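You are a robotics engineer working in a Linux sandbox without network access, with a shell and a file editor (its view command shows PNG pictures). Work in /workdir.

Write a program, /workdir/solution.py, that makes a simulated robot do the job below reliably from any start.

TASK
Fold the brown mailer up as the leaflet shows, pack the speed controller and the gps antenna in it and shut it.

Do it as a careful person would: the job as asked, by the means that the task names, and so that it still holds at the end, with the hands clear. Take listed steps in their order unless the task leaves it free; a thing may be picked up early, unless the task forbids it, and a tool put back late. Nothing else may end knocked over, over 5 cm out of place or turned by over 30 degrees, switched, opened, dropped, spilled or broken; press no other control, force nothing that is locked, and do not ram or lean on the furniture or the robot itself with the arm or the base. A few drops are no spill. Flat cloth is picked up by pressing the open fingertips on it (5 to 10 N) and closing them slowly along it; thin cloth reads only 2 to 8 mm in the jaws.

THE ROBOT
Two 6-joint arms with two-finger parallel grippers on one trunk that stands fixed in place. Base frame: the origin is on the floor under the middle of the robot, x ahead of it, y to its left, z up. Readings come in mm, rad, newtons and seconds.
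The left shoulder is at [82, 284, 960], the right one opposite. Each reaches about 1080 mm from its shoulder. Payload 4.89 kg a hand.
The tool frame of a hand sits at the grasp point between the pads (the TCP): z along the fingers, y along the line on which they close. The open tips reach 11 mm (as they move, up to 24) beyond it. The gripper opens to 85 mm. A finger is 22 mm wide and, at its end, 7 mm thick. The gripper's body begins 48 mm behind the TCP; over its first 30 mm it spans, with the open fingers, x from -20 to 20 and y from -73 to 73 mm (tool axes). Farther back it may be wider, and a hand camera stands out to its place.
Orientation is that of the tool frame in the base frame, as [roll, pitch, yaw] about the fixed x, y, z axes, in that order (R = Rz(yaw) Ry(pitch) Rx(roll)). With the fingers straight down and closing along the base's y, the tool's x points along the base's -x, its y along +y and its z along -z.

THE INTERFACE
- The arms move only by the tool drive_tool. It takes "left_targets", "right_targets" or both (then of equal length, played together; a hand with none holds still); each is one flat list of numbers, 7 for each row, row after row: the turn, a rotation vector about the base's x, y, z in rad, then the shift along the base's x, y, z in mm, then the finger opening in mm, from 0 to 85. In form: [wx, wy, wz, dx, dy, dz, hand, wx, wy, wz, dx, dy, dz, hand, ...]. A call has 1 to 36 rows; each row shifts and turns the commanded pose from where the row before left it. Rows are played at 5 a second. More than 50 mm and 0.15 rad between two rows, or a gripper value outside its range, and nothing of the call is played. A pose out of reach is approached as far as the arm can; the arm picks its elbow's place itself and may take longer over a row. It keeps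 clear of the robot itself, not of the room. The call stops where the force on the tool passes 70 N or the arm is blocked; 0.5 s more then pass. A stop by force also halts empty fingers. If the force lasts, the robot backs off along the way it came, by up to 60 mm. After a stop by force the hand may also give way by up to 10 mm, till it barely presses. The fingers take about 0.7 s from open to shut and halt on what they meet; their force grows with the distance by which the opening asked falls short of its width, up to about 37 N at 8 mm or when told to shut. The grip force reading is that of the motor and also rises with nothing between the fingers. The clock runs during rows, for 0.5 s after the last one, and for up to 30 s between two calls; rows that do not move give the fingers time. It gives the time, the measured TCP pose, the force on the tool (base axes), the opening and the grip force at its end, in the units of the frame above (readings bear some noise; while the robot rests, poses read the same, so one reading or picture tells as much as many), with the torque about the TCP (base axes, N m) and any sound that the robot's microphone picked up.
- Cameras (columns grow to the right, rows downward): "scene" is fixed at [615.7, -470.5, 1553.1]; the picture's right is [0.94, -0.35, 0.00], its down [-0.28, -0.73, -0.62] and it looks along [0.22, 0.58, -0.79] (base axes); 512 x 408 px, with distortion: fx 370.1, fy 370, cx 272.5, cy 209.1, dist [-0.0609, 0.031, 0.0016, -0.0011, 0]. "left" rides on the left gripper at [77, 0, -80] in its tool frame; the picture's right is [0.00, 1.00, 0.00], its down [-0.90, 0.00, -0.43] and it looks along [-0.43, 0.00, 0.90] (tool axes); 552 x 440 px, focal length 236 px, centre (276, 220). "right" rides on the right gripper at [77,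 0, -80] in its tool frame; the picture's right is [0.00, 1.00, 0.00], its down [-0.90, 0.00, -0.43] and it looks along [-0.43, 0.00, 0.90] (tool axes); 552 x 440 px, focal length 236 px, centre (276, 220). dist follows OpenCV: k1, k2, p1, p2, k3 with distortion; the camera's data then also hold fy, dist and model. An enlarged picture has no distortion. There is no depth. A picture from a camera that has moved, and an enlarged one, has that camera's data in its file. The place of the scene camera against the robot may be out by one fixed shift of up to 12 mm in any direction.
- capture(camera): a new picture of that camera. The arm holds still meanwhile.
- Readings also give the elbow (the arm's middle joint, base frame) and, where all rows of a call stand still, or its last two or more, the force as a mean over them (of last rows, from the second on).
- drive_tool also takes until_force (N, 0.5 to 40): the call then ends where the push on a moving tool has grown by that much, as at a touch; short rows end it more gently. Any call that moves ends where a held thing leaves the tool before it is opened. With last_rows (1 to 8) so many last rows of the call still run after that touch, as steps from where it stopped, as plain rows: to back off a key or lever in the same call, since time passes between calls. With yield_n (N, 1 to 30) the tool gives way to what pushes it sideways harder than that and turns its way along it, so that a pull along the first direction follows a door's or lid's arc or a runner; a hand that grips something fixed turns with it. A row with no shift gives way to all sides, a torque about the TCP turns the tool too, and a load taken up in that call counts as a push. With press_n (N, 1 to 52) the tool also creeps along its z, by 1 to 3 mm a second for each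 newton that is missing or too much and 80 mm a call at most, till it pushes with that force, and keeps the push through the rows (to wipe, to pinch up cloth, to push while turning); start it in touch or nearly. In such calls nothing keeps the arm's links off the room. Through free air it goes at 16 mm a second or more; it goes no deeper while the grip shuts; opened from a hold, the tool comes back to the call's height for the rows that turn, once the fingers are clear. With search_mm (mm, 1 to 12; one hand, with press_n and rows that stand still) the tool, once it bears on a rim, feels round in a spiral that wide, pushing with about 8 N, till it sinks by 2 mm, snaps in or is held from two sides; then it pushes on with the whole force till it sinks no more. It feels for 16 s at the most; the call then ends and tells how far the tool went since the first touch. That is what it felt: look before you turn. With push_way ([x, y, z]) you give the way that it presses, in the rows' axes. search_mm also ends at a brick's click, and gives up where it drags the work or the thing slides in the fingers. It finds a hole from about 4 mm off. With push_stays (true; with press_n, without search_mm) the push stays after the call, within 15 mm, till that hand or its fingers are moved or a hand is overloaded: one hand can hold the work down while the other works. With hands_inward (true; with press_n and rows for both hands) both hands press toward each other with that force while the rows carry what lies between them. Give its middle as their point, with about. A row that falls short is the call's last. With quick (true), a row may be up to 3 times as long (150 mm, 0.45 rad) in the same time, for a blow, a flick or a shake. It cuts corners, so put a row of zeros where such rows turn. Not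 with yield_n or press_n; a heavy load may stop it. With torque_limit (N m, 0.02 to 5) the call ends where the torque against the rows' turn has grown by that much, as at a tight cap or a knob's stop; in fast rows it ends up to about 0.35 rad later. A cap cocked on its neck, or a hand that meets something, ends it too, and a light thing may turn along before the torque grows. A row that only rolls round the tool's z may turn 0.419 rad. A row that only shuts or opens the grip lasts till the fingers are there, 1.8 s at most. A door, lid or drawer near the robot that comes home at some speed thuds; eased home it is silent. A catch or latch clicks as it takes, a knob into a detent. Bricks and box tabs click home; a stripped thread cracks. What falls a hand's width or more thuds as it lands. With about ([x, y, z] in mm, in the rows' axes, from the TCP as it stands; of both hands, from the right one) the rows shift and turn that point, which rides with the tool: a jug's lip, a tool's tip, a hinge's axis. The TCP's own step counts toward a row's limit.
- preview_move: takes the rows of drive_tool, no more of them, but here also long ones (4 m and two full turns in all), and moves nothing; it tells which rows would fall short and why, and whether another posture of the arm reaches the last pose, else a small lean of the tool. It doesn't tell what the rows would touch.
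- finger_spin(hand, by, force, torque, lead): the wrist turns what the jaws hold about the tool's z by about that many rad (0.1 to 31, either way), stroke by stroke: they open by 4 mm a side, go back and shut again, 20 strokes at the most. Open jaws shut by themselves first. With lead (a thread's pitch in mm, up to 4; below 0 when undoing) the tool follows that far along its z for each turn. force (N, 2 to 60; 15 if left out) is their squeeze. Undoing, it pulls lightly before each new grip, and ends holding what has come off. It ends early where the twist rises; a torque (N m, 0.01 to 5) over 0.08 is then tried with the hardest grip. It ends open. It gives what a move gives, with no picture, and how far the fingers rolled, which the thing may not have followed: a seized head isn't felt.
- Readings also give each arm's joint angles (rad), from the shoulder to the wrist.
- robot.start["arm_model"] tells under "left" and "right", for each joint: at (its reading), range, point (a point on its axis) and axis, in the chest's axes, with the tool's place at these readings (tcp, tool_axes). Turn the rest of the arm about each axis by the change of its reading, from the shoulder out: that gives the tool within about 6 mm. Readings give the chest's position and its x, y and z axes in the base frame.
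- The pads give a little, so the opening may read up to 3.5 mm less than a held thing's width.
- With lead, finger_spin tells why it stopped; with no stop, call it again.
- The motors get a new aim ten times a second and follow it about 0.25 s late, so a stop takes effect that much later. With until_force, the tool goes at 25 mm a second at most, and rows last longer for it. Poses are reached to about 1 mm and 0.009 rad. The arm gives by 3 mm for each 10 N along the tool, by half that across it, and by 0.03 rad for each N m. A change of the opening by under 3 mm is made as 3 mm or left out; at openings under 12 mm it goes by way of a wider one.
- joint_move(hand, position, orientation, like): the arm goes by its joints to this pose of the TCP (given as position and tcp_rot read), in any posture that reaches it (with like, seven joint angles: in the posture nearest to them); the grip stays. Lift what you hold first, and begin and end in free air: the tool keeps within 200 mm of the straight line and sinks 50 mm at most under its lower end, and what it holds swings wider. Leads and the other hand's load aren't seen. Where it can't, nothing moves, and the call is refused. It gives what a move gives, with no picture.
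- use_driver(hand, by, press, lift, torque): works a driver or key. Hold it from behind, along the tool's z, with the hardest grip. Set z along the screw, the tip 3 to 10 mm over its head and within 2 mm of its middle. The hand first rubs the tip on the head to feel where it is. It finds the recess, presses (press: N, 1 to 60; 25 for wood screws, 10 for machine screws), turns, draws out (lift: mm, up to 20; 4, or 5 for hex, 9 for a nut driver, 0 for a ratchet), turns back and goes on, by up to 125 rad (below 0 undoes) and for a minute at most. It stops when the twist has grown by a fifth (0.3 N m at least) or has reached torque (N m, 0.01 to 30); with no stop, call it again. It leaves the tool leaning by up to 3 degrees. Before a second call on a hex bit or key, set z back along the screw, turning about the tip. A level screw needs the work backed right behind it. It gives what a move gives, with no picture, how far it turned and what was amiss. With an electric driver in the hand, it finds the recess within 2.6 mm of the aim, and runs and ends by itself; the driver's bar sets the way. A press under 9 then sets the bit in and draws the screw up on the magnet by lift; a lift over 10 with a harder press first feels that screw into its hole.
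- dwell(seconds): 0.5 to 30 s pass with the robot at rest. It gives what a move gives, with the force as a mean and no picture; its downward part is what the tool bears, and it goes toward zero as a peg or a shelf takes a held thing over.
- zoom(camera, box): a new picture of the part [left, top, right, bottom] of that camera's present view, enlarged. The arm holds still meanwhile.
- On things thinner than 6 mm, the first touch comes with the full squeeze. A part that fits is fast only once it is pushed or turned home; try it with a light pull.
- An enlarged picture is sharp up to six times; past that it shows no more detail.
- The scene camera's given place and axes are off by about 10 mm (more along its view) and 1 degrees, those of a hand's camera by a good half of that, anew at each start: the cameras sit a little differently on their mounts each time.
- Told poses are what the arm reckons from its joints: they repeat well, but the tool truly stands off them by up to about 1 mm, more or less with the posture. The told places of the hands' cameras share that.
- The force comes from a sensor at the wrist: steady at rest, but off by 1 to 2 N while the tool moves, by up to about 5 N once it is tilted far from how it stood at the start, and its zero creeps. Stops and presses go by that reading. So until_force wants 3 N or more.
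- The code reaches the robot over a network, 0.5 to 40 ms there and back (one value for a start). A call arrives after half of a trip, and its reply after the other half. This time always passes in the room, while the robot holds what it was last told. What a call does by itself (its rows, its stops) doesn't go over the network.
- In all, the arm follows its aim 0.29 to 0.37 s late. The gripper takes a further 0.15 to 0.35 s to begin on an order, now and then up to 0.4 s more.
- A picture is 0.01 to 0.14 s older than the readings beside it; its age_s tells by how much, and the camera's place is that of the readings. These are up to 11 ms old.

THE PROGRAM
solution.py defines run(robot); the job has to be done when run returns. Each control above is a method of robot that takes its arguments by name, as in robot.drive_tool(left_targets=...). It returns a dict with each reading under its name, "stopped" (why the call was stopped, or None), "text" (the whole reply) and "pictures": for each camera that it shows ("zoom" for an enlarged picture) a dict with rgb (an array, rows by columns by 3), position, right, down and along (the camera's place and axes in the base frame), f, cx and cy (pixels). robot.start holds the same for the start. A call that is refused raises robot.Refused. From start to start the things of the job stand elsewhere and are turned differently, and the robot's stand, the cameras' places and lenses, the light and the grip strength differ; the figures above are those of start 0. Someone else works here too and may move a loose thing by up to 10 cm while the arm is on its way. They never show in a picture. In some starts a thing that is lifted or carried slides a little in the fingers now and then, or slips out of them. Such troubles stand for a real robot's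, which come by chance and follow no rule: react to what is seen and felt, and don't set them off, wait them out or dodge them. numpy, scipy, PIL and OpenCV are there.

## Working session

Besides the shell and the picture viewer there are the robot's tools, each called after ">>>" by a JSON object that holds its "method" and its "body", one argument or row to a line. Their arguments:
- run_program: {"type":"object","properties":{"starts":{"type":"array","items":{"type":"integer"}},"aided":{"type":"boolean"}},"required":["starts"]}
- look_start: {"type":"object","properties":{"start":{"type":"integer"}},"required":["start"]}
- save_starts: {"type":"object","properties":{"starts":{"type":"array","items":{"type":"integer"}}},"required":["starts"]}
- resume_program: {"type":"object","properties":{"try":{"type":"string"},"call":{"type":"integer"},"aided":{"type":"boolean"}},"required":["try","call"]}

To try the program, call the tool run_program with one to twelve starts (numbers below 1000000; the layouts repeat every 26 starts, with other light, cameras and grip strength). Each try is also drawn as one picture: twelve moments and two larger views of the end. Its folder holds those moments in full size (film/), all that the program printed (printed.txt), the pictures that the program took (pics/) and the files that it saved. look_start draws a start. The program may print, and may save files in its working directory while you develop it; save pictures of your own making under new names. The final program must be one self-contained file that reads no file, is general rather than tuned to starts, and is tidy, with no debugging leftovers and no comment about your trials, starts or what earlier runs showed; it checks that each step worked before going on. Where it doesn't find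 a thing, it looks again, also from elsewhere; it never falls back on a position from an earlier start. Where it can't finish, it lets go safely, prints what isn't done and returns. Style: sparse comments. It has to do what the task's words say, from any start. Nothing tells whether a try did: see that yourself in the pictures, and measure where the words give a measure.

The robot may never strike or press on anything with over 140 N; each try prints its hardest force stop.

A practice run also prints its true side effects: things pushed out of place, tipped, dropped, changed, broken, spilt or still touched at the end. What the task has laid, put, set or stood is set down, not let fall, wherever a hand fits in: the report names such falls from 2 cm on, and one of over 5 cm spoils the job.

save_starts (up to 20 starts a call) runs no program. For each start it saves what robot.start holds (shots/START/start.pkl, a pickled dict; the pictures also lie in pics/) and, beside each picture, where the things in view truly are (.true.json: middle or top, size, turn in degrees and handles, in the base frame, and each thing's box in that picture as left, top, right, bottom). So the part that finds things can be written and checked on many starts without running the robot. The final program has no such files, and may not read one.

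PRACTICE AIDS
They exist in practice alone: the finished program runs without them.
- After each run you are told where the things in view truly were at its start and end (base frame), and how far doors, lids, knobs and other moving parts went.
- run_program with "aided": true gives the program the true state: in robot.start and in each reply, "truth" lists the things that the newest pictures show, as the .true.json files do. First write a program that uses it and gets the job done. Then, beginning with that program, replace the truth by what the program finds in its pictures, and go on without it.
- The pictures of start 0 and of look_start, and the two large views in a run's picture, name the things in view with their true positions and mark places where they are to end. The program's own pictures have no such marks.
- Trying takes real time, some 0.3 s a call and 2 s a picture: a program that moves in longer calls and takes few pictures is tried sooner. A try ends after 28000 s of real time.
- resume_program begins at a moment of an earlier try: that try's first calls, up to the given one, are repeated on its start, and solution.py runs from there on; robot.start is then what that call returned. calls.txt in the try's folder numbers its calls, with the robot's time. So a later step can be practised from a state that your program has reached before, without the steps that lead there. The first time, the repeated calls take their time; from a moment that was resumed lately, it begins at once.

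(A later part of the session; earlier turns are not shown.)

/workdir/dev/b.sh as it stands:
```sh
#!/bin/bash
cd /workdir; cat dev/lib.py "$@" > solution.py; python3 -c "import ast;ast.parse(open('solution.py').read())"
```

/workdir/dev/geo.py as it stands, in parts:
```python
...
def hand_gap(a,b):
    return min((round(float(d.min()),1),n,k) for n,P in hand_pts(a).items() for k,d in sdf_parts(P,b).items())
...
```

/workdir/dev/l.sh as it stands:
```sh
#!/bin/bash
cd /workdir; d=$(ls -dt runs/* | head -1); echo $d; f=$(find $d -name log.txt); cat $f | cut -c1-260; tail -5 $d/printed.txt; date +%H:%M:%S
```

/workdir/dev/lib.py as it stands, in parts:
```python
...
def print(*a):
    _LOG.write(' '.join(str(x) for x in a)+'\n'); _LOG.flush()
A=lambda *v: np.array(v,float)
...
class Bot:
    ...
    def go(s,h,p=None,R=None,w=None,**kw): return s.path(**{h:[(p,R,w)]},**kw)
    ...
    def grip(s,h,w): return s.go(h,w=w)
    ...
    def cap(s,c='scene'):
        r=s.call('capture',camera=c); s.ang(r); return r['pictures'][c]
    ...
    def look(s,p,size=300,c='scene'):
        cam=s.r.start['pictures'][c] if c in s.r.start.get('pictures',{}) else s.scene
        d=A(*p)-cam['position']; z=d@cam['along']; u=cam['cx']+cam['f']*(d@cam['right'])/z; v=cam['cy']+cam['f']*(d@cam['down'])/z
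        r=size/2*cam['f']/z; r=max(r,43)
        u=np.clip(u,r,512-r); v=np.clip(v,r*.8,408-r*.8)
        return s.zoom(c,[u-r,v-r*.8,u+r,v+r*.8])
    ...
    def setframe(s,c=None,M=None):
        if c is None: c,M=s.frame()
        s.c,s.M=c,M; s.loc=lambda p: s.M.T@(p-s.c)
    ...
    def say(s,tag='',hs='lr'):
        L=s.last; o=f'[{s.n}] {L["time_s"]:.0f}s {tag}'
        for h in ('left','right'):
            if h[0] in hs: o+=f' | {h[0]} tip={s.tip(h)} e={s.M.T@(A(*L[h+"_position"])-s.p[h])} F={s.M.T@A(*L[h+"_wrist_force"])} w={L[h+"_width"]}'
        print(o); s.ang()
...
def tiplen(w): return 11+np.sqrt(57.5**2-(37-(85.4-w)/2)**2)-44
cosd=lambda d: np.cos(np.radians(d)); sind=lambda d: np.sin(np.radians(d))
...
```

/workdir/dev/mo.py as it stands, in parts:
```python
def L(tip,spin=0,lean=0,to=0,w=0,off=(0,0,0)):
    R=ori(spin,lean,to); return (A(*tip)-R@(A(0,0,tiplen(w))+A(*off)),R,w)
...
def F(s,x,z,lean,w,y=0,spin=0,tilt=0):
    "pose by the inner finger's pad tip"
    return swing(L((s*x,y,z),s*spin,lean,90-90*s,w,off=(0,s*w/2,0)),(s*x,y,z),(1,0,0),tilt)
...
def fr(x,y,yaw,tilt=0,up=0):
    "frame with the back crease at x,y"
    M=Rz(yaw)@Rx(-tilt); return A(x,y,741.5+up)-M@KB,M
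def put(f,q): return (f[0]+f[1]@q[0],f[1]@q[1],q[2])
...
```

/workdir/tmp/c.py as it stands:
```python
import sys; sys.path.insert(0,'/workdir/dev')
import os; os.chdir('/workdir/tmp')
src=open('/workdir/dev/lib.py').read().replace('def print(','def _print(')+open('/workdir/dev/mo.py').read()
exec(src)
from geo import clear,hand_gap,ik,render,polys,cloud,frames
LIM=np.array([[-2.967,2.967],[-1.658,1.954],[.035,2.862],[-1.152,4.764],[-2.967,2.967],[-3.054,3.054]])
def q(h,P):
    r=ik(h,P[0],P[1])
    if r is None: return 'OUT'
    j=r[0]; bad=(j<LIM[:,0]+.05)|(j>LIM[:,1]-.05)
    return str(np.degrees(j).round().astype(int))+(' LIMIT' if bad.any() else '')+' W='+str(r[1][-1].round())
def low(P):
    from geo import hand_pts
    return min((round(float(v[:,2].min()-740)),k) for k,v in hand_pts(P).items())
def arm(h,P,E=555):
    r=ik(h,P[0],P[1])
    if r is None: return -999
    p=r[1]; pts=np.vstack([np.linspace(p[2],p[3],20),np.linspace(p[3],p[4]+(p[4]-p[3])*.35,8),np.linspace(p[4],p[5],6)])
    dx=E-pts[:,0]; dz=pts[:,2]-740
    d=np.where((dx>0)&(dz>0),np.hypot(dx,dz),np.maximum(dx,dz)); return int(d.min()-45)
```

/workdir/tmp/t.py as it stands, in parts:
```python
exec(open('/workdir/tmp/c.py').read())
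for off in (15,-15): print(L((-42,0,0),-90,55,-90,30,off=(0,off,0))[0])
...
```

```bash
cd /workdir; dev/l.sh
```

```text
runs/027_start21
      ([750.0, 30.0, 795.0], 90.0, 89) rfe=90 FW=88 row=90 rwt=81 riw=99 lfe=89 rbe=90 low=85 lwt=5 liw=5 lw=-1 ?
[2] 220s over | r tip=[-71.8   6.8  19. ] e=[0.2 1.  0.5] F=[3.5 1.4 3.5] w=56.7
      ([754.0, 31.0, 795.0], 92.0, 89) rfe=89 row=90 rwt=80 riw=100 lfe=90 rbe=90 low=90 lwt=99 liw=42 lbe=90 lw=-1 ?FW
[3] 225s squeezed | l tip=[79.4  6.2 26.7] e=[-0.3 -0.2  0.5] F=[ 4.1 -6.3  3.5] w=9.6 | r tip=[-80.5   6.5  24.9] e=[-0.2  1.4 -2.1] F=[ 1.9  1.4 -2.8] w=10.4
      ([747.0, 29.0, 795.0], 89.0, 89) rfe=90 row=90 rwt=82 riw=99 lfe=90 rbe=90 low=90 lwt=70 liw=110 lbe=90 lw=-1 ?FW
[4] 227s open | r tip=[-81.    6.5  24.3] e=[-0.6  1.6 -3.1] F=[3.6 1.4 1.8] w=26.0
      ([751.0, 30.0, 795.0], 90.0, 89) rfe=90 row=90 rwt=81 riw=99 lfe=90 rbe=90 low=90 lwt=76 liw=103 lbe=90 lw=-1 ?FW
[5] 228s out | r tip=[-80.  -16.9  82.4] e=[-0.   0.7 -0.6] F=[2.9 0.5 0.7] w=26.0
      ([751.0, 30.0, 795.0], 91.0, 89) rfe=90 row=90 rwt=81 riw=99 lfe=90 rbe=90 low=90 lwt=77 liw=102 lbe=90 lw=-1 ?FW
[7] 230s 70 | r tip=[-78.8   1.1  70. ] e=[0.2 1.3 0. ] F=[2.8 0.6 1.6] w=0.0
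      ([751.0, 30.0, 795.0], 91.0, 89) rfe=90 row=90 rwt=81 riw=99 lfe=90 rbe=90 low=90 lwt=77 liw=102 lbe=90 lw=-1 ?FW
[8] 231s 66 | r tip=[-78.7   0.5  65.3] e=[ 0.3  0.7 -0.7] F=[2.5 0.8 1.7] w=0.0
      ([751.0, 30.0, 796.0], 91.0, 89) rfe=90 FW=88 row=90 rwt=81 riw=99 lfe=90 rbe=90 low=90 lwt=78 liw=102 lbe=90 lw=-1 ?
[9] 232s 63 | r tip=[-78.6   1.3  62.8] e=[ 0.5  1.5 -0.2] F=[2.6 1.  2.2] w=0.0
      ([752.0, 30.0, 796.0], 91.0, 89) rfe=89 row=90 rwt=81 riw=99 lfe=89 rbe=90 low=90 lwt=78 liw=101 lbe=90 lw=-1 LID=2 ?FW
      ([752.0, 30.0, 795.0], 91.0, 90) rfe=89 FW=88 row=90 rwt=81 riw=99 lfe=89 BW=90 lwt=78 lw=-1 LID=2 ?rbe,low,liw,lbe
16:00:32
```

```bash
cd /workdir
cat >> dev/mo.py <<'E'
def wing(s,spin=30):
    out=[]
    for phi,rho,az in ((-45,42,-10),(0,34,-5),(30,32,0),(60,32,5),(90,32,10),(115,33,15),(135,34,20),(158,34,25)):
        out.append(L((s*(72+rho*cosd(phi)),51.5-rho*sind(phi),112),s*spin,45,-az if s>0 else 180+az))
    p,R,w=out[0]; pre=[(p-100*R[:,2],R,w)]
    p,R,w=out[-1]; post=[(p+A(0,-12,0),R,w),(p+A(0,-12,0)-120*R[:,2],R,w)]
    return pre+out+post
def shut(al,w=42,x=0,spin=-90):
    "jaws astride the tuck flap's crease"
    C=A(x,51.5-99.8*sind(al),60.4+99.8*cosd(al))
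    h=min(20,(w-3-1.5/max(cosd(al),.2))/max(np.tan(np.radians(al)),1e-3)) if al<89 else -1.5
    ya=C[1]+h*np.tan(np.radians(al))+1.5/cosd(al) if h==20 else C[1]-3+w
    return L((x,ya-w/2,C[2]-h),spin,0,0,w)
E
cat > dev/e20.py <<'E'
def run(robot):
    b=Bot(robot); b.scene=b.cap(); b.w['left']=0; b.w['right']=0
    def mv(h,*q,**k): return b.mv(h,*[put((b.c,b.M),x) for x in q],**k)
    b.setframe(*fr(750,30,90,90))
    mv('right',F(-1,79,70,0,0,0,2,22)); mv('right',F(-1,79,54,0,0,0,2,22),until_force=4); b.say('seat')
    mv('right',F(-1,79,130,0,0,0,2,22)); b.mv('right',put(fr(700,0,90),L((-250,40,200),-60,20,180)))
    hold_=F(1,80,25,0,0,5,2,22)
    b.mv('left',*[put(fr(750-50*t,30-30*t,90,90-90*t,3*np.sin(np.pi*t)),hold_) for t in np.linspace(0,1,15)[1:]]); b.setframe(*fr(700,0,90)); b.say('upright')
    b.grip('left',28); b.go('left',b.p['left']-70*b.R['left'][:,2]); b.say('free','l')
    b.setframe()
    T=lambda s,z,w,x=0:L((x,51.5,z),90*s,0,0,w)
    mv('left',L((110,-30,240),40,0,0,45),T(1,240,45),T(1,143,45)); b.grip('left',0); b.say('lid','l')
    P=wing(-1); mv('right',*P[:3]); b.say('w0','r'); mv('right',*P[3:-2]); b.say('w1'); mv('right',*P[-2:]); b.say('out','r')
    b.grip('left',40); mv('left',T(1,240,40),L((220,60,240),60,20,0,0)); b.say('free','l')
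    mv('right',L((-150,20,260),-60,20,180,45),T(-1,240,45),T(-1,143,45)); b.grip('right',0); b.say('lid','r')
    P=wing(1); mv('left',*P[:3]); b.say('w0','l'); mv('left',*P[3:-2]); b.say('w1'); mv('left',*P[-2:]); b.say('out','l')
    S=lambda k,y,w:L((50+k,y,105+k),90,45,0,w)
    mv('left',S(80,40,45),S(0,40,45),S(0,49,8),S(0,50,0)); b.grip('left',0); b.say('side')
    b.grip('right',30); mv('right',T(-1,235,30,-10),L((-10,80,235),-90,0,0,0))
    K=lambda phi,rho:L((-10,51.5-rho*sind(phi),160.2+rho*cosd(phi)),-90)
    mv('right',K(-35,42),*[K(p,33) for p in (0,30,60,90,115)]); b.say('TF')
    mv('right',L((-10,18,235),-90)); b.say('TF off','r')
    mv('left',S(0,40,45),S(80,40,45)); b.say('free','l'); b.cap('right'); b.look(b.c+A(0,0,60),300)
E
dev/b.sh dev/mo.py dev/e20.py; tail -1 runs/027_start21/calls.txt
cat > tmp/a.py <<'E'
exec(open('/workdir/tmp/c.py').read())
g=fr(700,0,90)
T=lambda s,z,w,x=0:L((x,51.5,z),90*s,0,0,w)
for P in wing(-1): print(q('right',put(g,P)),hand_gap(T(1,143,3),P))
print(q('left',put(g,T(1,240,3))),q('right',put(g,T(-1,240,3))))
S=lambda k,y,w:L((50+k,y,105+k),90,45,0,w)
print(hand_gap(S(0,40,45),T(-1,143,3)),q('left',put(g,S(0,40,45))))
for al in (0,20,40,55,62,70,80,88,90): print(al,shut(al)[0]-A(0,0,tiplen(42)))
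E
python3 tmp/a.py
```

```text
133 233.0 s capture
[  -7   21  109  133   45 -156] W=[ 625. -357. 1111.] (118.7, 'plug', 'back-')
[   0   32  108  149   46 -146] W=[ 638. -287. 1040.] (66.9, 'plug', 'coup-')
[  -1   35  100  139   45 -149] W=[ 684. -294. 1040.] (71.4, 'plug', 'coup-')
[   0   38   93  131   45 -150] W=[ 716. -288. 1040.] (68.3, 'plug', 'coup-')
[   1   40   87  123   45 -151] W=[ 744. -276. 1040.] (66.6, 'plug', 'coup-')
[   2   42   82  117   46 -151] W=[ 765. -257. 1040.] (57.9, 'plug', 'body')
[   4   44   77  110   46 -151] W=[ 779. -240. 1040.] (45.3, 'plug', 'plug')
[   5   46   74  105   47 -151] W=[ 788. -225. 1040.] (34.7, 'plug', 'plug')
[   6   46   71   99   48 -151] W=[ 792. -211. 1040.] (26.1, 'plug', 'plug')
[   6   48   68   98   48 -151] W=[ 804. -211. 1040.] (26.3, 'plug', 'plug')
[   0   46   57   80   50 -159] W=[ 840. -288. 1125.] (74.7, 'plug', 'pad-')
[ 23  38  58  97  90 -67] W=[ 700.    0. 1246.] [ 23  38  58  97  90 -67] W=[ 700.    0. 1246.]
(33.8, 'plug', 'plug') [  4  40  92 136  45 -84] W=[ 712.  237. 1032.]
0 [  0.   32.  140.2]
20 [  0.    5.2 134.2]
40 [  0.  -14.9 116.9]
55 [  0.  -20.1  97.6]
62 [  0.  -18.6  88.2]
70 [  0.  -24.3  81.9]
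80 [  0.  -28.8  72.2]
88 [  0.  -30.2  62.8]
90 [  0.  -30.3  61.9]
```

>>> {"method": "resume_program", "body": {
  "try": "027_start21",
  "call": 133,
  "aided": true
}}

```text
start 21: the program ran to its end; ended at 286 s after 29 calls; force stops 0; side effects: none; picture: runs/028_start21/film.png
truly, at the start (base frame, mm): brown mailer middle [763.0, -111.0, 741.0], turned -99.0 degrees; speed controller middle [878.0, 175.0, 748.0], turned -142.0 degrees; brown mailer inside top [767.0, -112.0, 743.0], turned -99.0 degrees; gps antenna middle [714.0, -391.0, 748.0], turned 34.0 degrees
truly, at the end (base frame, mm): brown mailer middle [752.0, -5.0, 741.0], turned 89.0 degrees; speed controller middle [886.0, 202.0, 748.0], turned -167.0 degrees; brown mailer inside top [748.0, -5.0, 743.0], turned 89.0 degrees; gps antenna middle [714.0, -391.0, 748.0], turned 34.0 degrees; brown mailer tuck flap middle [727.0, -4.0, 914.0], turned to 53.4 degrees (shut 90.0, open 0.0); brown mailer right lid wing middle [725.0, 63.0, 849.0], turned to 102.8 degrees (shut 90.0, open 0.0); brown mailer lid middle [703.0, -3.0, 850.0], turned to 3.8 degrees (shut 90.0, open 0.0); brown mailer right wall top middle [754.0, 76.0, 801.0], turned to 81.0 degrees (shut 90.0, open 0.0); brown mailer left lid wing middle [722.0, -77.0, 849.0], turned to 88.3 degrees (shut 90.0, open 0.0); brown mailer right outer wall middle [754.0, 79.0, 771.0], turned to 89.6 degrees (shut 90.0, open 0.0); brown mailer right inner wall middle [753.0, 72.0, 773.0], turned to 98.2 degrees (shut 90.0, open 0.0); brown mailer right front ear middle [783.0, 75.0, 770.0], turned to 89.4 degrees (shut 90.0, open 0.0); brown mailer left wall top middle [749.0, -85.0, 801.0], turned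 to 81.0 degrees (shut 90.0, open 0.0); brown mailer back wall middle [700.0, -3.0, 771.0], turned to 89.6 degrees (shut 90.0, open 0.0); brown mailer front wall middle [803.0, -6.0, 771.0], turned to 89.4 degrees (shut 90.0, open 0.0); brown mailer left inner wall middle [750.0, -81.0, 773.0], turned to 98.2 degrees (shut 90.0, open 0.0)
truly, parts that move: brown mailer right wall top turns from 90 (shut) to 0 (open) degrees: 81.2 at the start, 80.4 to 81.8 on the way, 81 at the end; brown mailer right inner wall turns from 90 (shut) to 0 (open) degrees: 99.2 at the start, 98.2 to 99.9 on the way, 98.2 at the end; brown mailer right outer wall turns from 90 (shut) to 0 (open) degrees: 90.3 at the start, 89.6 to 90.4 on the way, 89.6 at the end; brown mailer left inner wall turns from 90 (shut) to 0 (open) degrees: 4.6 at the start, 4.6 to 110.2 on the way, 98.2 at the end; brown mailer right front ear turns from 90 (shut) to 0 (open) degrees: 89.8 at the start, 89.4 to 90 on the way, 89.4 at the end; brown mailer left wall top turns from 90 (shut) to 0 (open) degrees: 5.3 at the start, 5.3 to 99.3 on the way, 81 at the end; brown mailer left lid wing turns from 90 (shut) to 0 (open) degrees: -1.4 at the start, -1.4 to 172 on the way, 88.3 at the end; brown mailer right lid wing turns from 90 (shut) to 0 (open) degrees: 0.5 at the start, 0.4 to 172 on the way, 102.8 at the end
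```

```bash
cd /workdir; dev/l.sh
```

```text
runs/028_start21
      ([752.0, 30.0, 795.0], 91.0, 89) rfe=89 FW=88 row=90 rwt=81 riw=99 lfe=89 BW=90 lwt=78 lw=-1 LID=2 ?
  NOTE 3 heard: click
[3] 236s seat | l tip=[80.4  6.5 24.4] e=[ 0.4  0.2 -1.1] F=[ 2.5 -3.3 -1.1] w=9.6 | r tip=[-78.3  -0.   58.1] e=[0. 0. 0.] F=[2.9 1.9 2.3] w=0.0
      ([755.0, 32.0, 796.0], 92.0, 89) rfe=90 row=90 rwt=81 riw=100 lfe=89 low=90 lwt=81 liw=98 lbe=89 lw=-1 LID=2 ?FW,BW
[6] 243s upright | l tip=[81.3  3.9 27.3] e=[ 1.2 -1.   2.6] F=[0.4 0.3 3.6] w=9.6 | r tip=[-250.7   39.6  201.1] e=[-0.8 -0.4  1. ] F=[0.2 0.  0.6] w=0.0
      ([757.0, 2.0, 742.0], 92.0, 0) rfe=90 FW=89 row=90 rwt=81 riw=99 lfe=89 BW=90 lwt=81 liw=98 lbe=89 LID=2 ?low
[8] 246s free | l tip=[ 80.6 -22.3  90.9] e=[ 0.4 -0.9  0.6] F=[-0.3  0.1 -0.4] w=28.3
      ([757.0, 2.0, 741.0], 92.0, 0) rfe=89 FW=89 row=90 rwt=81 riw=98 lfe=89 BW=90 lwt=81 liw=98 LID=2 ?low,lbe
[10] 252s lid | l tip=[  0.7  50.8 140.8] e=[ 0.8 -1.   0.1] F=[0.4 0.2 0.2] w=2.9
      ([758.0, 2.0, 742.0], 92.0, 1) row=90 rwt=81 riw=98 low=90 BW=90 lwt=81 liw=98 lbe=89 lw=-1 LID=2 ?rfe,FW,lfe
[11] 254s w0 | r tip=[-105.9   52.1  112.3] e=[0.  0.4 0.3] F=[1.4 2.6 0.9] w=0.0
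      ([760.0, 3.0, 743.0], 93.0, 1) rwt=81 riw=98 lfe=89 low=90 BW=90 lwt=81 liw=98 lbe=89 lw=15 LID=2 ?rfe,FW,row
[12] 256s w1 | l tip=[  1.3  52.7 141.1] e=[1.2 0.7 0.4] F=[2.7 4.1 0.6] w=3.1 | r tip=[-41.7  38.  113.2] e=[-1.3 -0.8  1.2] F=[-3.6 -4.7  0.2] w=0.0
      ([756.0, 2.0, 743.0], 91.0, 1) FW=89 rwt=81 lfe=89 low=90 BW=90 lwt=81 liw=98 lbe=89 lw=172 LID=3 ?rfe,row,riw
[13] 258s out | r tip=[-117.6   -9.1  197.5] e=[-0.4 -0.   0.5] F=[0.2 0.4 0.8] w=0.0
      ([758.0, 2.0, 743.0], 92.0, 2) row=90 rwt=81 riw=98 low=90 BW=90 lwt=81 liw=98 lbe=89 lw=89 LID=3 ?rfe,FW,lfe
[15] 262s free | l tip=[221.5  59.1 240.9] e=[ 1.4 -1.1  0.9] F=[ 0.5  0.8 -0.9] w=0.0
      ([758.0, 2.0, 741.0], 92.0, 0) FW=89 rwt=81 lfe=89 low=90 BW=90 lwt=81 liw=98 lbe=89 lw=88 LID=3 ?rfe,row,riw
[17] 267s lid | r tip=[ -0.1  50.6 141.4] e=[-0.2 -0.9  0.7] F=[-0.3  0.   0. ] w=2.9
      ([760.0, 2.0, 743.0], 92.0, 2) row=90 rwt=81 riw=98 low=90 BW=90 lwt=81 liw=98 lbe=89 lw=88 LID=2 ?rfe,FW,lfe
[18] 269s w0 | l tip=[106.4  50.8 112. ] e=[ 0.3 -1.   0.2] F=[ 0.8  3.7 -2.8] w=0.0
      ([762.0, 1.0, 744.0], 91.0, 2) rfe=89 row=90 rwt=81 riw=98 BW=90 lwt=81 liw=98 lbe=89 lw=88 LID=2 rw=16 ?FW,lfe,low
[19] 271s w1 | l tip=[ 41.9  37.1 112.9] e=[ 1.3 -1.8  1. ] F=[ 3.9 -2.6 -2.5] w=0.0 | r tip=[ -0.3  52.  141.6] e=[-0.4  0.4  0.9] F=[-3.2  2.9  0.6] w=3.1
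      ([759.0, 2.0, 744.0], 92.0, 3) rfe=89 FW=89 row=90 rwt=81 riw=98 BW=90 lwt=81 lbe=89 lw=88 LID=3 rw=172 ?lfe,low,liw
[20] 273s out | l tip=[118.  -10.8 197.6] e=[ 0.4 -1.8  0.8] F=[ 0.9  1.  -3. ] w=0.0
      ([760.0, 2.0, 744.0], 92.0, 2) row=90 rwt=81 riw=98 low=90 BW=90 lwt=81 liw=98 lbe=89 lw=88 LID=3 rw=88 ?rfe,FW,lfe
[22] 277s side | l tip=[ 50.1  49.1 105.1] e=[ 0.2 -1.   0.3] F=[ 2.   0.7 -2.2] w=6.8 | r tip=[ -0.1  50.8 141.7] e=[-0.2 -0.7  1. ] F=[-0.  -0.5 -0.3] w=3.1
      ([759.0, 1.0, 743.0], 92.0, 1) rfe=89 FW=89 row=90 rwt=81 riw=98 BW=90 lwt=81 lbe=89 lw=88 LID=2 rw=172 ?lfe,low,liw
[25] 283s TF | l tip=[ 50.6  49.2 104.7] e=[ 0.6 -1.  -0. ] F=[ 2.8 -0.4 -2.1] w=6.8 | r tip=[ -9.5  20.7 149.7] e=[ 0.4 -0.9  3.4] F=[-1.6  0.8  5.3] w=0.0
      ([751.0, -1.0, 742.0], 89.0, 0) rfe=89 FW=89 row=90 rwt=81 riw=98 BW=90 lwt=81 liw=98 lw=88 LID=5 rw=172 TF=108 ?lfe,low,lbe
[26] 284s TF off | r tip=[-10.   18.  235.8] e=[ 0.  -0.   0.8] F=[-0.7 -0.3 -0.9] w=0.0
      ([751.0, -3.0, 742.0], 87.0, 0) rfe=89 FW=89 row=90 rwt=81 riw=98 BW=90 lwt=81 lbe=89 lw=88 LID=4 rw=172 TF=54 ?lfe,low,liw
[27] 286s free | l tip=[130.9  39.  185. ] e=[ 0.8 -1.2 -0. ] F=[ 1.8  0.6 -3.1] w=45.5
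      ([752.0, -5.0, 741.0], 89.0, 0) rfe=89 FW=89 row=90 rwt=81 riw=98 BW=90 lwt=81 liw=98 lw=88 LID=4 rw=103 TF=53 ?lfe,low,lbe
      ([752.0, -5.0, 741.0], 89.0, 0) rfe=89 FW=89 row=90 rwt=81 riw=98 BW=90 lwt=81 liw=98 lw=88 LID=4 rw=103 TF=53 ?lfe,low,lbe
      ([752.0, -5.0, 741.0], 89.0, 0) rfe=89 FW=89 row=90 rwt=81 riw=98 BW=90 lwt=81 liw=98 lw=88 LID=4 rw=103 TF=53 ?lfe,low,lbe
16:07:37
```

```bash
cd /workdir && cat dev/lib.py && cat dev/mo.py
```

```text
import numpy as np, cv2, pickle
from scipy.spatial.transform import Rotation as Rot
np.set_printoptions(precision=1, suppress=True, linewidth=200)
_LOG=open('log.txt','w')
def print(*a):
    _LOG.write(' '.join(str(x) for x in a)+'\n'); _LOG.flush()
A=lambda *v: np.array(v,float)
def Rz(d): return Rot.from_euler('z',d,degrees=True).as_matrix()
def Ry(d): return Rot.from_euler('y',d,degrees=True).as_matrix()
def Rx(d): return Rot.from_euler('x',d,degrees=True).as_matrix()
DOWN=np.diag([-1.,1,-1])
SH={'right front ear':'rfe','front wall':'FW','right outer wall':'row','right wall top':'rwt','right inner wall':'riw','left front ear':'lfe','right back ear':'rbe','left outer wall':'low','back wall':'BW','left wall top':'lwt','left inner wall':'liw','left back ear':'lbe','left lid wing':'lw','lid':'LID','right lid wing':'rw','tuck flap':'TF'}
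class Bot:
    def __init__(s,robot):
        s.r=robot; s.p={}; s.R={}; s.w={}; s.n=0; s.last=robot.start; s.truth={}
        s.note(robot.start)
        for h in ('left','right'): s.sync(h); s.w[h]=min(85.,max(0.,robot.start[h+'_width']))
    def note(s,r):
        if 'left_position' in r: s.last=r
        for t in r.get('truth',[]) or []: s.truth[t['name'].replace('brown mailer ','')]=t
    def sync(s,h):
        s.p[h]=A(*s.last[h+'_position']); s.R[h]=Rot.from_euler('xyz',s.last[h+'_tcp_rot']).as_matrix()
    def call(s,name,**k):
        r=getattr(s.r,name)(**k); s.n+=1; s.note(r); return r
    def path(s,step=40,turn=0.13,**kw):
        "left=[(p,R,w),...], right=[...]"
        way={h:kw.pop(h) for h in ('left','right') if h in kw}
        n=max(len(v) for v in way.values())
        rows={h:[] for h in way}; poses={h:[] for h in way}
        cur={h:(s.p[h],s.R[h],s.w[h]) for h in way}
        for i in range(n):
            seg={}; k=1
            for h,v in way.items():
                t=v[min(i,len(v)-1)]
                t=tuple(c if x is None else x for x,c in zip(t,cur[h]))
                d=np.asarray(t[0],float)-cur[h][0]; rv=Rot.from_matrix(t[1]@cur[h][1].T).as_rotvec()
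                k=max(k,int(np.ceil(np.linalg.norm(d)/step-1e-6)),int(np.ceil(np.linalg.norm(rv)/turn-1e-6)))
                seg[h]=(d,rv,t)
            for h,(d,rv,t) in seg.items():
                for j in range(1,k+1):
                    w=cur[h][2]+(t[2]-cur[h][2])*j/k
                    rows[h].append([*(rv/k),*(d/k),w])
                    poses[h].append((cur[h][0]+d*j/k,Rot.from_rotvec(rv*j/k).as_matrix()@cur[h][1],w))
                cur[h]=(np.asarray(t[0],float),t[1],t[2])
        N=len(next(iter(rows.values())))
        for a in range(0,N,36):
            r=s.call('drive_tool',**{h+'_targets':[float(x) for row in rows[h][a:a+36] for x in row] for h in way},**kw)
            for h in way: s.p[h],s.R[h],s.w[h]=poses[h][min(N,a+36)-1]
            odd=[l for l in r['text'].split('\n') if not any(l.startswith(k) for k in ('time_s','left_','right_','chest','left joints allow','right joints allow'))]
            odd=[l for l in odd if 'as much as was asked' not in l and 'so far' not in l]
            if odd: print('  NOTE',s.n,*odd)
            if r['stopped'] or any('reach' in l or 'short' in l for l in odd):
                for h in way: s.sync(h)
                break
        return r
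    def go(s,h,p=None,R=None,w=None,**kw): return s.path(**{h:[(p,R,w)]},**kw)
    def rel(s,h,d,**kw): return s.go(h,s.p[h]+A(*d),**kw)
    def grip(s,h,w): return s.go(h,w=w)
    def loc(s,p): return p
    def rep(s,tag='',hs=('left','right')):
        L=s.last; o=f'[{s.n}] t={L["time_s"]} {tag}'
        for h in hs:
            e=Rot.from_matrix(Rot.from_euler('xyz',L[h+'_tcp_rot']).as_matrix()@s.R[h].T).as_rotvec()
            o+=f' | {h[0]} p={s.loc(A(*L[h+"_position"]))} e={A(*L[h+"_position"])-s.p[h]} {np.degrees(np.linalg.norm(e)):.1f}d F={A(*L[h+"_wrist_force"])} w={L[h+"_width"]}/{L[h+"_finger_force"]}'
        snd=[l for l in L['text'].split('\n') if 'sound' in l.lower() or 'heard' in l.lower()]
        print(o,*snd)
    def ang(s,r=None):
        r=r or s.last
        T={t['name'].replace('brown mailer ',''):t for t in r.get('truth',[]) or []}
        m=T.get('brown mailer')
        print('     ',(m['centre'],m['yaw'],m['tilt']) if m else None,' '.join(f'{SH[k]}={T[k]["now"]:.0f}' for k in SH if k in T and abs(T[k]['now'])>.5), '?'+','.join(SH[k] for k in SH if k not in T and k in s.truth and abs(s.truth[k]['now'])>2))
    def cap(s,c='scene'):
        r=s.call('capture',camera=c); s.ang(r); return r['pictures'][c]
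    def zoom(s,c,box):
        r=s.call('zoom',camera=c,box=[float(b) for b in box]); s.ang(r); return r['pictures']['zoom']
    def look(s,p,size=300,c='scene'):
        cam=s.r.start['pictures'][c] if c in s.r.start.get('pictures',{}) else s.scene
        d=A(*p)-cam['position']; z=d@cam['along']; u=cam['cx']+cam['f']*(d@cam['right'])/z; v=cam['cy']+cam['f']*(d@cam['down'])/z
        r=size/2*cam['f']/z; r=max(r,43)
        u=np.clip(u,r,512-r); v=np.clip(v,r*.8,408-r*.8)
        return s.zoom(c,[u-r,v-r*.8,u+r,v+r*.8])
    def frame(s):
        m=s.truth['brown mailer']; return A(m['centre'][0],m['centre'][1],740),Rz(m['yaw'])
    def setframe(s,c=None,M=None):
        if c is None: c,M=s.frame()
        s.c,s.M=c,M; s.loc=lambda p: s.M.T@(p-s.c)
    def P(s,tip,spin=0,lean=0,to=0,w=0,off=(0,0,0)):
        R=s.M@ori(spin,lean,to)
        return (s.c+s.M@A(*tip)-R@(A(0,0,tiplen(w))+A(*off)),R,w)
    def mv(s,h,*poses,**kw): return s.path(**{h:list(poses)},**kw)
    def tip(s,h):
        L=s.last; R=Rot.from_euler('xyz',L[h+'_tcp_rot']).as_matrix()
        return s.loc(A(*L[h+'_position'])+R[:,2]*tiplen(L[h+'_width']))
    def say(s,tag='',hs='lr'):
        L=s.last; o=f'[{s.n}] {L["time_s"]:.0f}s {tag}'
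        for h in ('left','right'):
            if h[0] in hs: o+=f' | {h[0]} tip={s.tip(h)} e={s.M.T@(A(*L[h+"_position"])-s.p[h])} F={s.M.T@A(*L[h+"_wrist_force"])} w={L[h+"_width"]}'
        print(o); s.ang()
D0=np.array([[0,-1,0],[-1,0,0],[0,0,-1.]])
def ori(spin=0,lean=0,to=0):
    a=np.radians(to)
    return Rot.from_rotvec(np.radians(lean)*A(-np.sin(a),np.cos(a),0)).as_matrix()@Rz(spin)@D0
def tiplen(w): return 11+np.sqrt(57.5**2-(37-(85.4-w)/2)**2)-44
cosd=lambda d: np.cos(np.radians(d)); sind=lambda d: np.sin(np.radians(d))
def hold(b,h,n=12,way=(0,0,-1),rows=6,stay=True):
    r=b.call('drive_tool',**{h+'_targets':[0,0,0,0,0,0,b.w[h]]*rows},press_n=n,push_way=[float(x) for x in way],push_stays=stay)
    odd=[l for l in r['text'].split('\n') if not any(l.startswith(k) for k in ('time_s','left_','right_','chest','left joints allow','right joints allow'))]
    if odd: print('  NOTE',b.n,*odd)
    b.sync(h)
def settle(b,h):
    b.sync(h)
def L(tip,spin=0,lean=0,to=0,w=0,off=(0,0,0)):
    R=ori(spin,lean,to); return (A(*tip)-R@(A(0,0,tiplen(w))+A(*off)),R,w)
def swing(pose,pt,axis,deg,up=0):
    Q=Rot.from_rotvec(np.radians(deg)*A(*axis)).as_matrix(); pt=A(*pt)
    return (pt+Q@(pose[0]-pt)+A(0,0,up),Q@pose[1],pose[2])
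def fw(s,a=90,r=22,w=0,up=0,x=42,lean=0,back=0):
    return swing(L((s*x,-51.5,1.5+r),90*s,lean,90-90*s,w,off=(0,0,back)),(0,-51.5,1.5),(-1,0,0),a-90,up)
def ear(s,f,lam,spin=0):
    "sweep of the ear on side s of wall f that leans out by lam"
    out=[]
    for phi,rho,h,az in ((-40,40,20,-10),(0,32,20,-5),(30,30,20,0),(60,30,20,5),(90,30,20,10),(115,32,19,15),(135,33,17,20),(156,33,14,25)):
        n=rho*sind(phi); x=80+rho*cosd(phi)
        y=51.5+h*sind(lam)-n*cosd(lam); z=1.5+h*cosd(lam)+n*sind(lam)
        to=-f*az
        out.append(L((s*x,f*y,max(z,13)),s*spin,45,to if s>0 else 180-to))
    p,R,w=out[0]; pre=[(p-100*R[:,2],R,w)]
    p,R,w=out[-1]; post=[(p+A(0,-f*8,0),R,w),(p+A(0,-f*8,0)-110*R[:,2],R,w)]
    return pre+out+post
def F(s,x,z,lean,w,y=0,spin=0,tilt=0):
    "pose by the inner finger's pad tip"
    return swing(L((s*x,y,z),s*spin,lean,90-90*s,w,off=(0,s*w/2,0)),(s*x,y,z),(1,0,0),tilt)
def sidewall(s,tilt=18,y=0):
    G=lambda x,z,l,w,sp:F(s,x,z,l,w,y,sp,tilt)
    up=[G(250,30,58,0,30),G(228,-20,58,0,30),G(192,-20,58,0,30)]
    up+=[G(83.3+103*cosd(a)+11*sind(a),1.5+103*sind(a)-11*cosd(a),l,0,sp) for a,l,sp in ((10,58,30),(30,55,30),(45,50,28),(60,45,25),(75,35,20),(90,25,15))]
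    over=[G(75,100,20,10,12),G(58,92,10,35,8),G(47,78,0,60,3),G(44,64,0,60,3),G(43,45,0,60,3),G(47,30,0,52,3),G(55,22,0,40,3),G(64,20,0,28,3),G(70,20,0,19,3),G(74,20,0,12,3),G(77,20,0,6,3)]
    return up,over
KB=A(0,51.5,1.5)
def fr(x,y,yaw,tilt=0,up=0):
    "frame with the back crease at x,y"
    M=Rz(yaw)@Rx(-tilt); return A(x,y,741.5+up)-M@KB,M
def put(f,q): return (f[0]+f[1]@q[0],f[1]@q[1],q[2])
KF=A(0,-51.5,1.5)
def arc(th,a,r,up=0,lean=0,w=0):
    "front wall pinch with the base raised by th about the back crease and the wall folded by a"
    return swing(fw(-1,a,r,w,lean=lean),KB,(-1,0,0),th,up)
def blend(f,g,t,dyaw):
    "frame between f and g, turning about the blank's middle"
    m=A(0,50,0); M=Rz(dyaw*t)@f[1]; p=(1-t)*(f[0]+f[1]@m)+t*(g[0]+g[1]@m)
    return p-M@m,M
def backwall(s,y=5):
    G=lambda x,z,l,w,sp,t:F(s,x,z,l,w,y,sp,t)
    p,R,w=G(180,-40,0,0,30,90)
    up=[(p+A(0,-100,0),R,w),(p,R,w)]
    up+=[G(83.3+100*cosd(a)+d*sind(a),1.5+100*sind(a)-d*cosd(a),l,0,sp,t) for a,d,l,sp,t in ((10,20,3,28,88),(25,20,8,25,82),(45,18,15,22,70),(60,16,20,20,60),(75,13,22,17,52),(90,11,20,15,45))]
    over=[G(75,100,15,10,12,38),G(58,92,8,35,8,30),G(47,78,0,60,3,25)]+[G(x,z,0,w,2,22) for x,z,w in ((44,64,60),(44,48,60),(43,32,60),(44,18,56),(50,14,46),(55,14,38),(59,15,32),(62,17,27),(65,19,23),(68,21,19),(71,23,15),(74,25,11),(77,27,6))]
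    return up,over
def wing(s,spin=30):
    out=[]
    for phi,rho,az in ((-45,42,-10),(0,34,-5),(30,32,0),(60,32,5),(90,32,10),(115,33,15),(135,34,20),(158,34,25)):
        out.append(L((s*(72+rho*cosd(phi)),51.5-rho*sind(phi),112),s*spin,45,-az if s>0 else 180+az))
    p,R,w=out[0]; pre=[(p-100*R[:,2],R,w)]
    p,R,w=out[-1]; post=[(p+A(0,-12,0),R,w),(p+A(0,-12,0)-120*R[:,2],R,w)]
    return pre+out+post
def shut(al,w=42,x=0,spin=-90):
    "jaws astride the tuck flap's crease"
    C=A(x,51.5-99.8*sind(al),60.4+99.8*cosd(al))
    h=min(20,(w-3-1.5/max(cosd(al),.2))/max(np.tan(np.radians(al)),1e-3)) if al<89 else -1.5
    ya=C[1]+h*np.tan(np.radians(al))+1.5/cosd(al) if h==20 else C[1]-3+w
    return L((x,ya-w/2,C[2]-h),spin,0,0,w)
```

```bash
cd /workdir && ls && ls dev tmp && cat dev/e20.py && cat dev/b.sh && cat dev/l.sh && cat tmp/c.py
```

```text
dev
pics
runs
shots
solution.py
start0
tmp
dev:
b.sh
e1.py
e10.py
e11.py
e12.py
e13.py
e14.py
e15.py
e16.py
e17.py
e18.py
e19.py
e2.py
e20.py
e3.py
e4.py
e5.py
e6.py
e7.py
e8.py
e9.py
geo.py
l.sh
lib.py
mo.py
vis.py

tmp:
a.png
a.py
b.png
c.py
g.png
g.py
log.txt
m.png
m.py
mont.py
r.py
scenes0.png
scenes1.png
scenes2.png
t.py
def run(robot):
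    b=Bot(robot); b.scene=b.cap(); b.w['left']=0; b.w['right']=0
    def mv(h,*q,**k): return b.mv(h,*[put((b.c,b.M),x) for x in q],**k)
    b.setframe(*fr(750,30,90,90))
    mv('right',F(-1,79,70,0,0,0,2,22)); mv('right',F(-1,79,54,0,0,0,2,22),until_force=4); b.say('seat')
    mv('right',F(-1,79,130,0,0,0,2,22)); b.mv('right',put(fr(700,0,90),L((-250,40,200),-60,20,180)))
    hold_=F(1,80,25,0,0,5,2,22)
    b.mv('left',*[put(fr(750-50*t,30-30*t,90,90-90*t,3*np.sin(np.pi*t)),hold_) for t in np.linspace(0,1,15)[1:]]); b.setframe(*fr(700,0,90)); b.say('upright')
    b.grip('left',28); b.go('left',b.p['left']-70*b.R['left'][:,2]); b.say('free','l')
    b.setframe()
    T=lambda s,z,w,x=0:L((x,51.5,z),90*s,0,0,w)
    mv('left',L((110,-30,240),40,0,0,45),T(1,240,45),T(1,143,45)); b.grip('left',0); b.say('lid','l')
    P=wing(-1); mv('right',*P[:3]); b.say('w0','r'); mv('right',*P[3:-2]); b.say('w1'); mv('right',*P[-2:]); b.say('out','r')
    b.grip('left',40); mv('left',T(1,240,40),L((220,60,240),60,20,0,0)); b.say('free','l')
    mv('right',L((-150,20,260),-60,20,180,45),T(-1,240,45),T(-1,143,45)); b.grip('right',0); b.say('lid','r')
    P=wing(1); mv('left',*P[:3]); b.say('w0','l'); mv('left',*P[3:-2]); b.say('w1'); mv('left',*P[-2:]); b.say('out','l')
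    S=lambda k,y,w:L((50+k,y,105+k),90,45,0,w)
    mv('left',S(80,40,45),S(0,40,45),S(0,49,8),S(0,50,0)); b.grip('left',0); b.say('side')
    b.grip('right',30); mv('right',T(-1,235,30,-10),L((-10,80,235),-90,0,0,0))
    K=lambda phi,rho:L((-10,51.5-rho*sind(phi),160.2+rho*cosd(phi)),-90)
    mv('right',K(-35,42),*[K(p,33) for p in (0,30,60,90,115)]); b.say('TF')
    mv('right',L((-10,18,235),-90)); b.say('TF off','r')
    mv('left',S(0,40,45),S(80,40,45)); b.say('free','l'); b.cap('right'); b.look(b.c+A(0,0,60),300)
#!/bin/bash
cd /workdir; cat dev/lib.py "$@" > solution.py; python3 -c "import ast;ast.parse(open('solution.py').read())"
#!/bin/bash
cd /workdir; d=$(ls -dt runs/* | head -1); echo $d; f=$(find $d -name log.txt); cat $f | cut -c1-260; tail -5 $d/printed.txt; date +%H:%M:%S
import sys; sys.path.insert(0,'/workdir/dev')
import os; os.chdir('/workdir/tmp')
src=open('/workdir/dev/lib.py').read().replace('def print(','def _print(')+open('/workdir/dev/mo.py').read()
exec(src)
from geo import clear,hand_gap,ik,render,polys,cloud,frames
LIM=np.array([[-2.967,2.967],[-1.658,1.954],[.035,2.862],[-1.152,4.764],[-2.967,2.967],[-3.054,3.054]])
def q(h,P):
    r=ik(h,P[0],P[1])
    if r is None: return 'OUT'
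    j=r[0]; bad=(j<LIM[:,0]+.05)|(j>LIM[:,1]-.05)
    return str(np.degrees(j).round().astype(int))+(' LIMIT' if bad.any() else '')+' W='+str(r[1][-1].round())
def low(P):
    from geo import hand_pts
    return min((round(float(v[:,2].min()-740)),k) for k,v in hand_pts(P).items())
def arm(h,P,E=555):
    r=ik(h,P[0],P[1])
    if r is None: return -999
    p=r[1]; pts=np.vstack([np.linspace(p[2],p[3],20),np.linspace(p[3],p[4]+(p[4]-p[3])*.35,8),np.linspace(p[4],p[5],6)])
    dx=E-pts[:,0]; dz=pts[:,2]-740
    d=np.where((dx>0)&(dz>0),np.hypot(dx,dz),np.maximum(dx,dz)); return int(d.min()-45)
```

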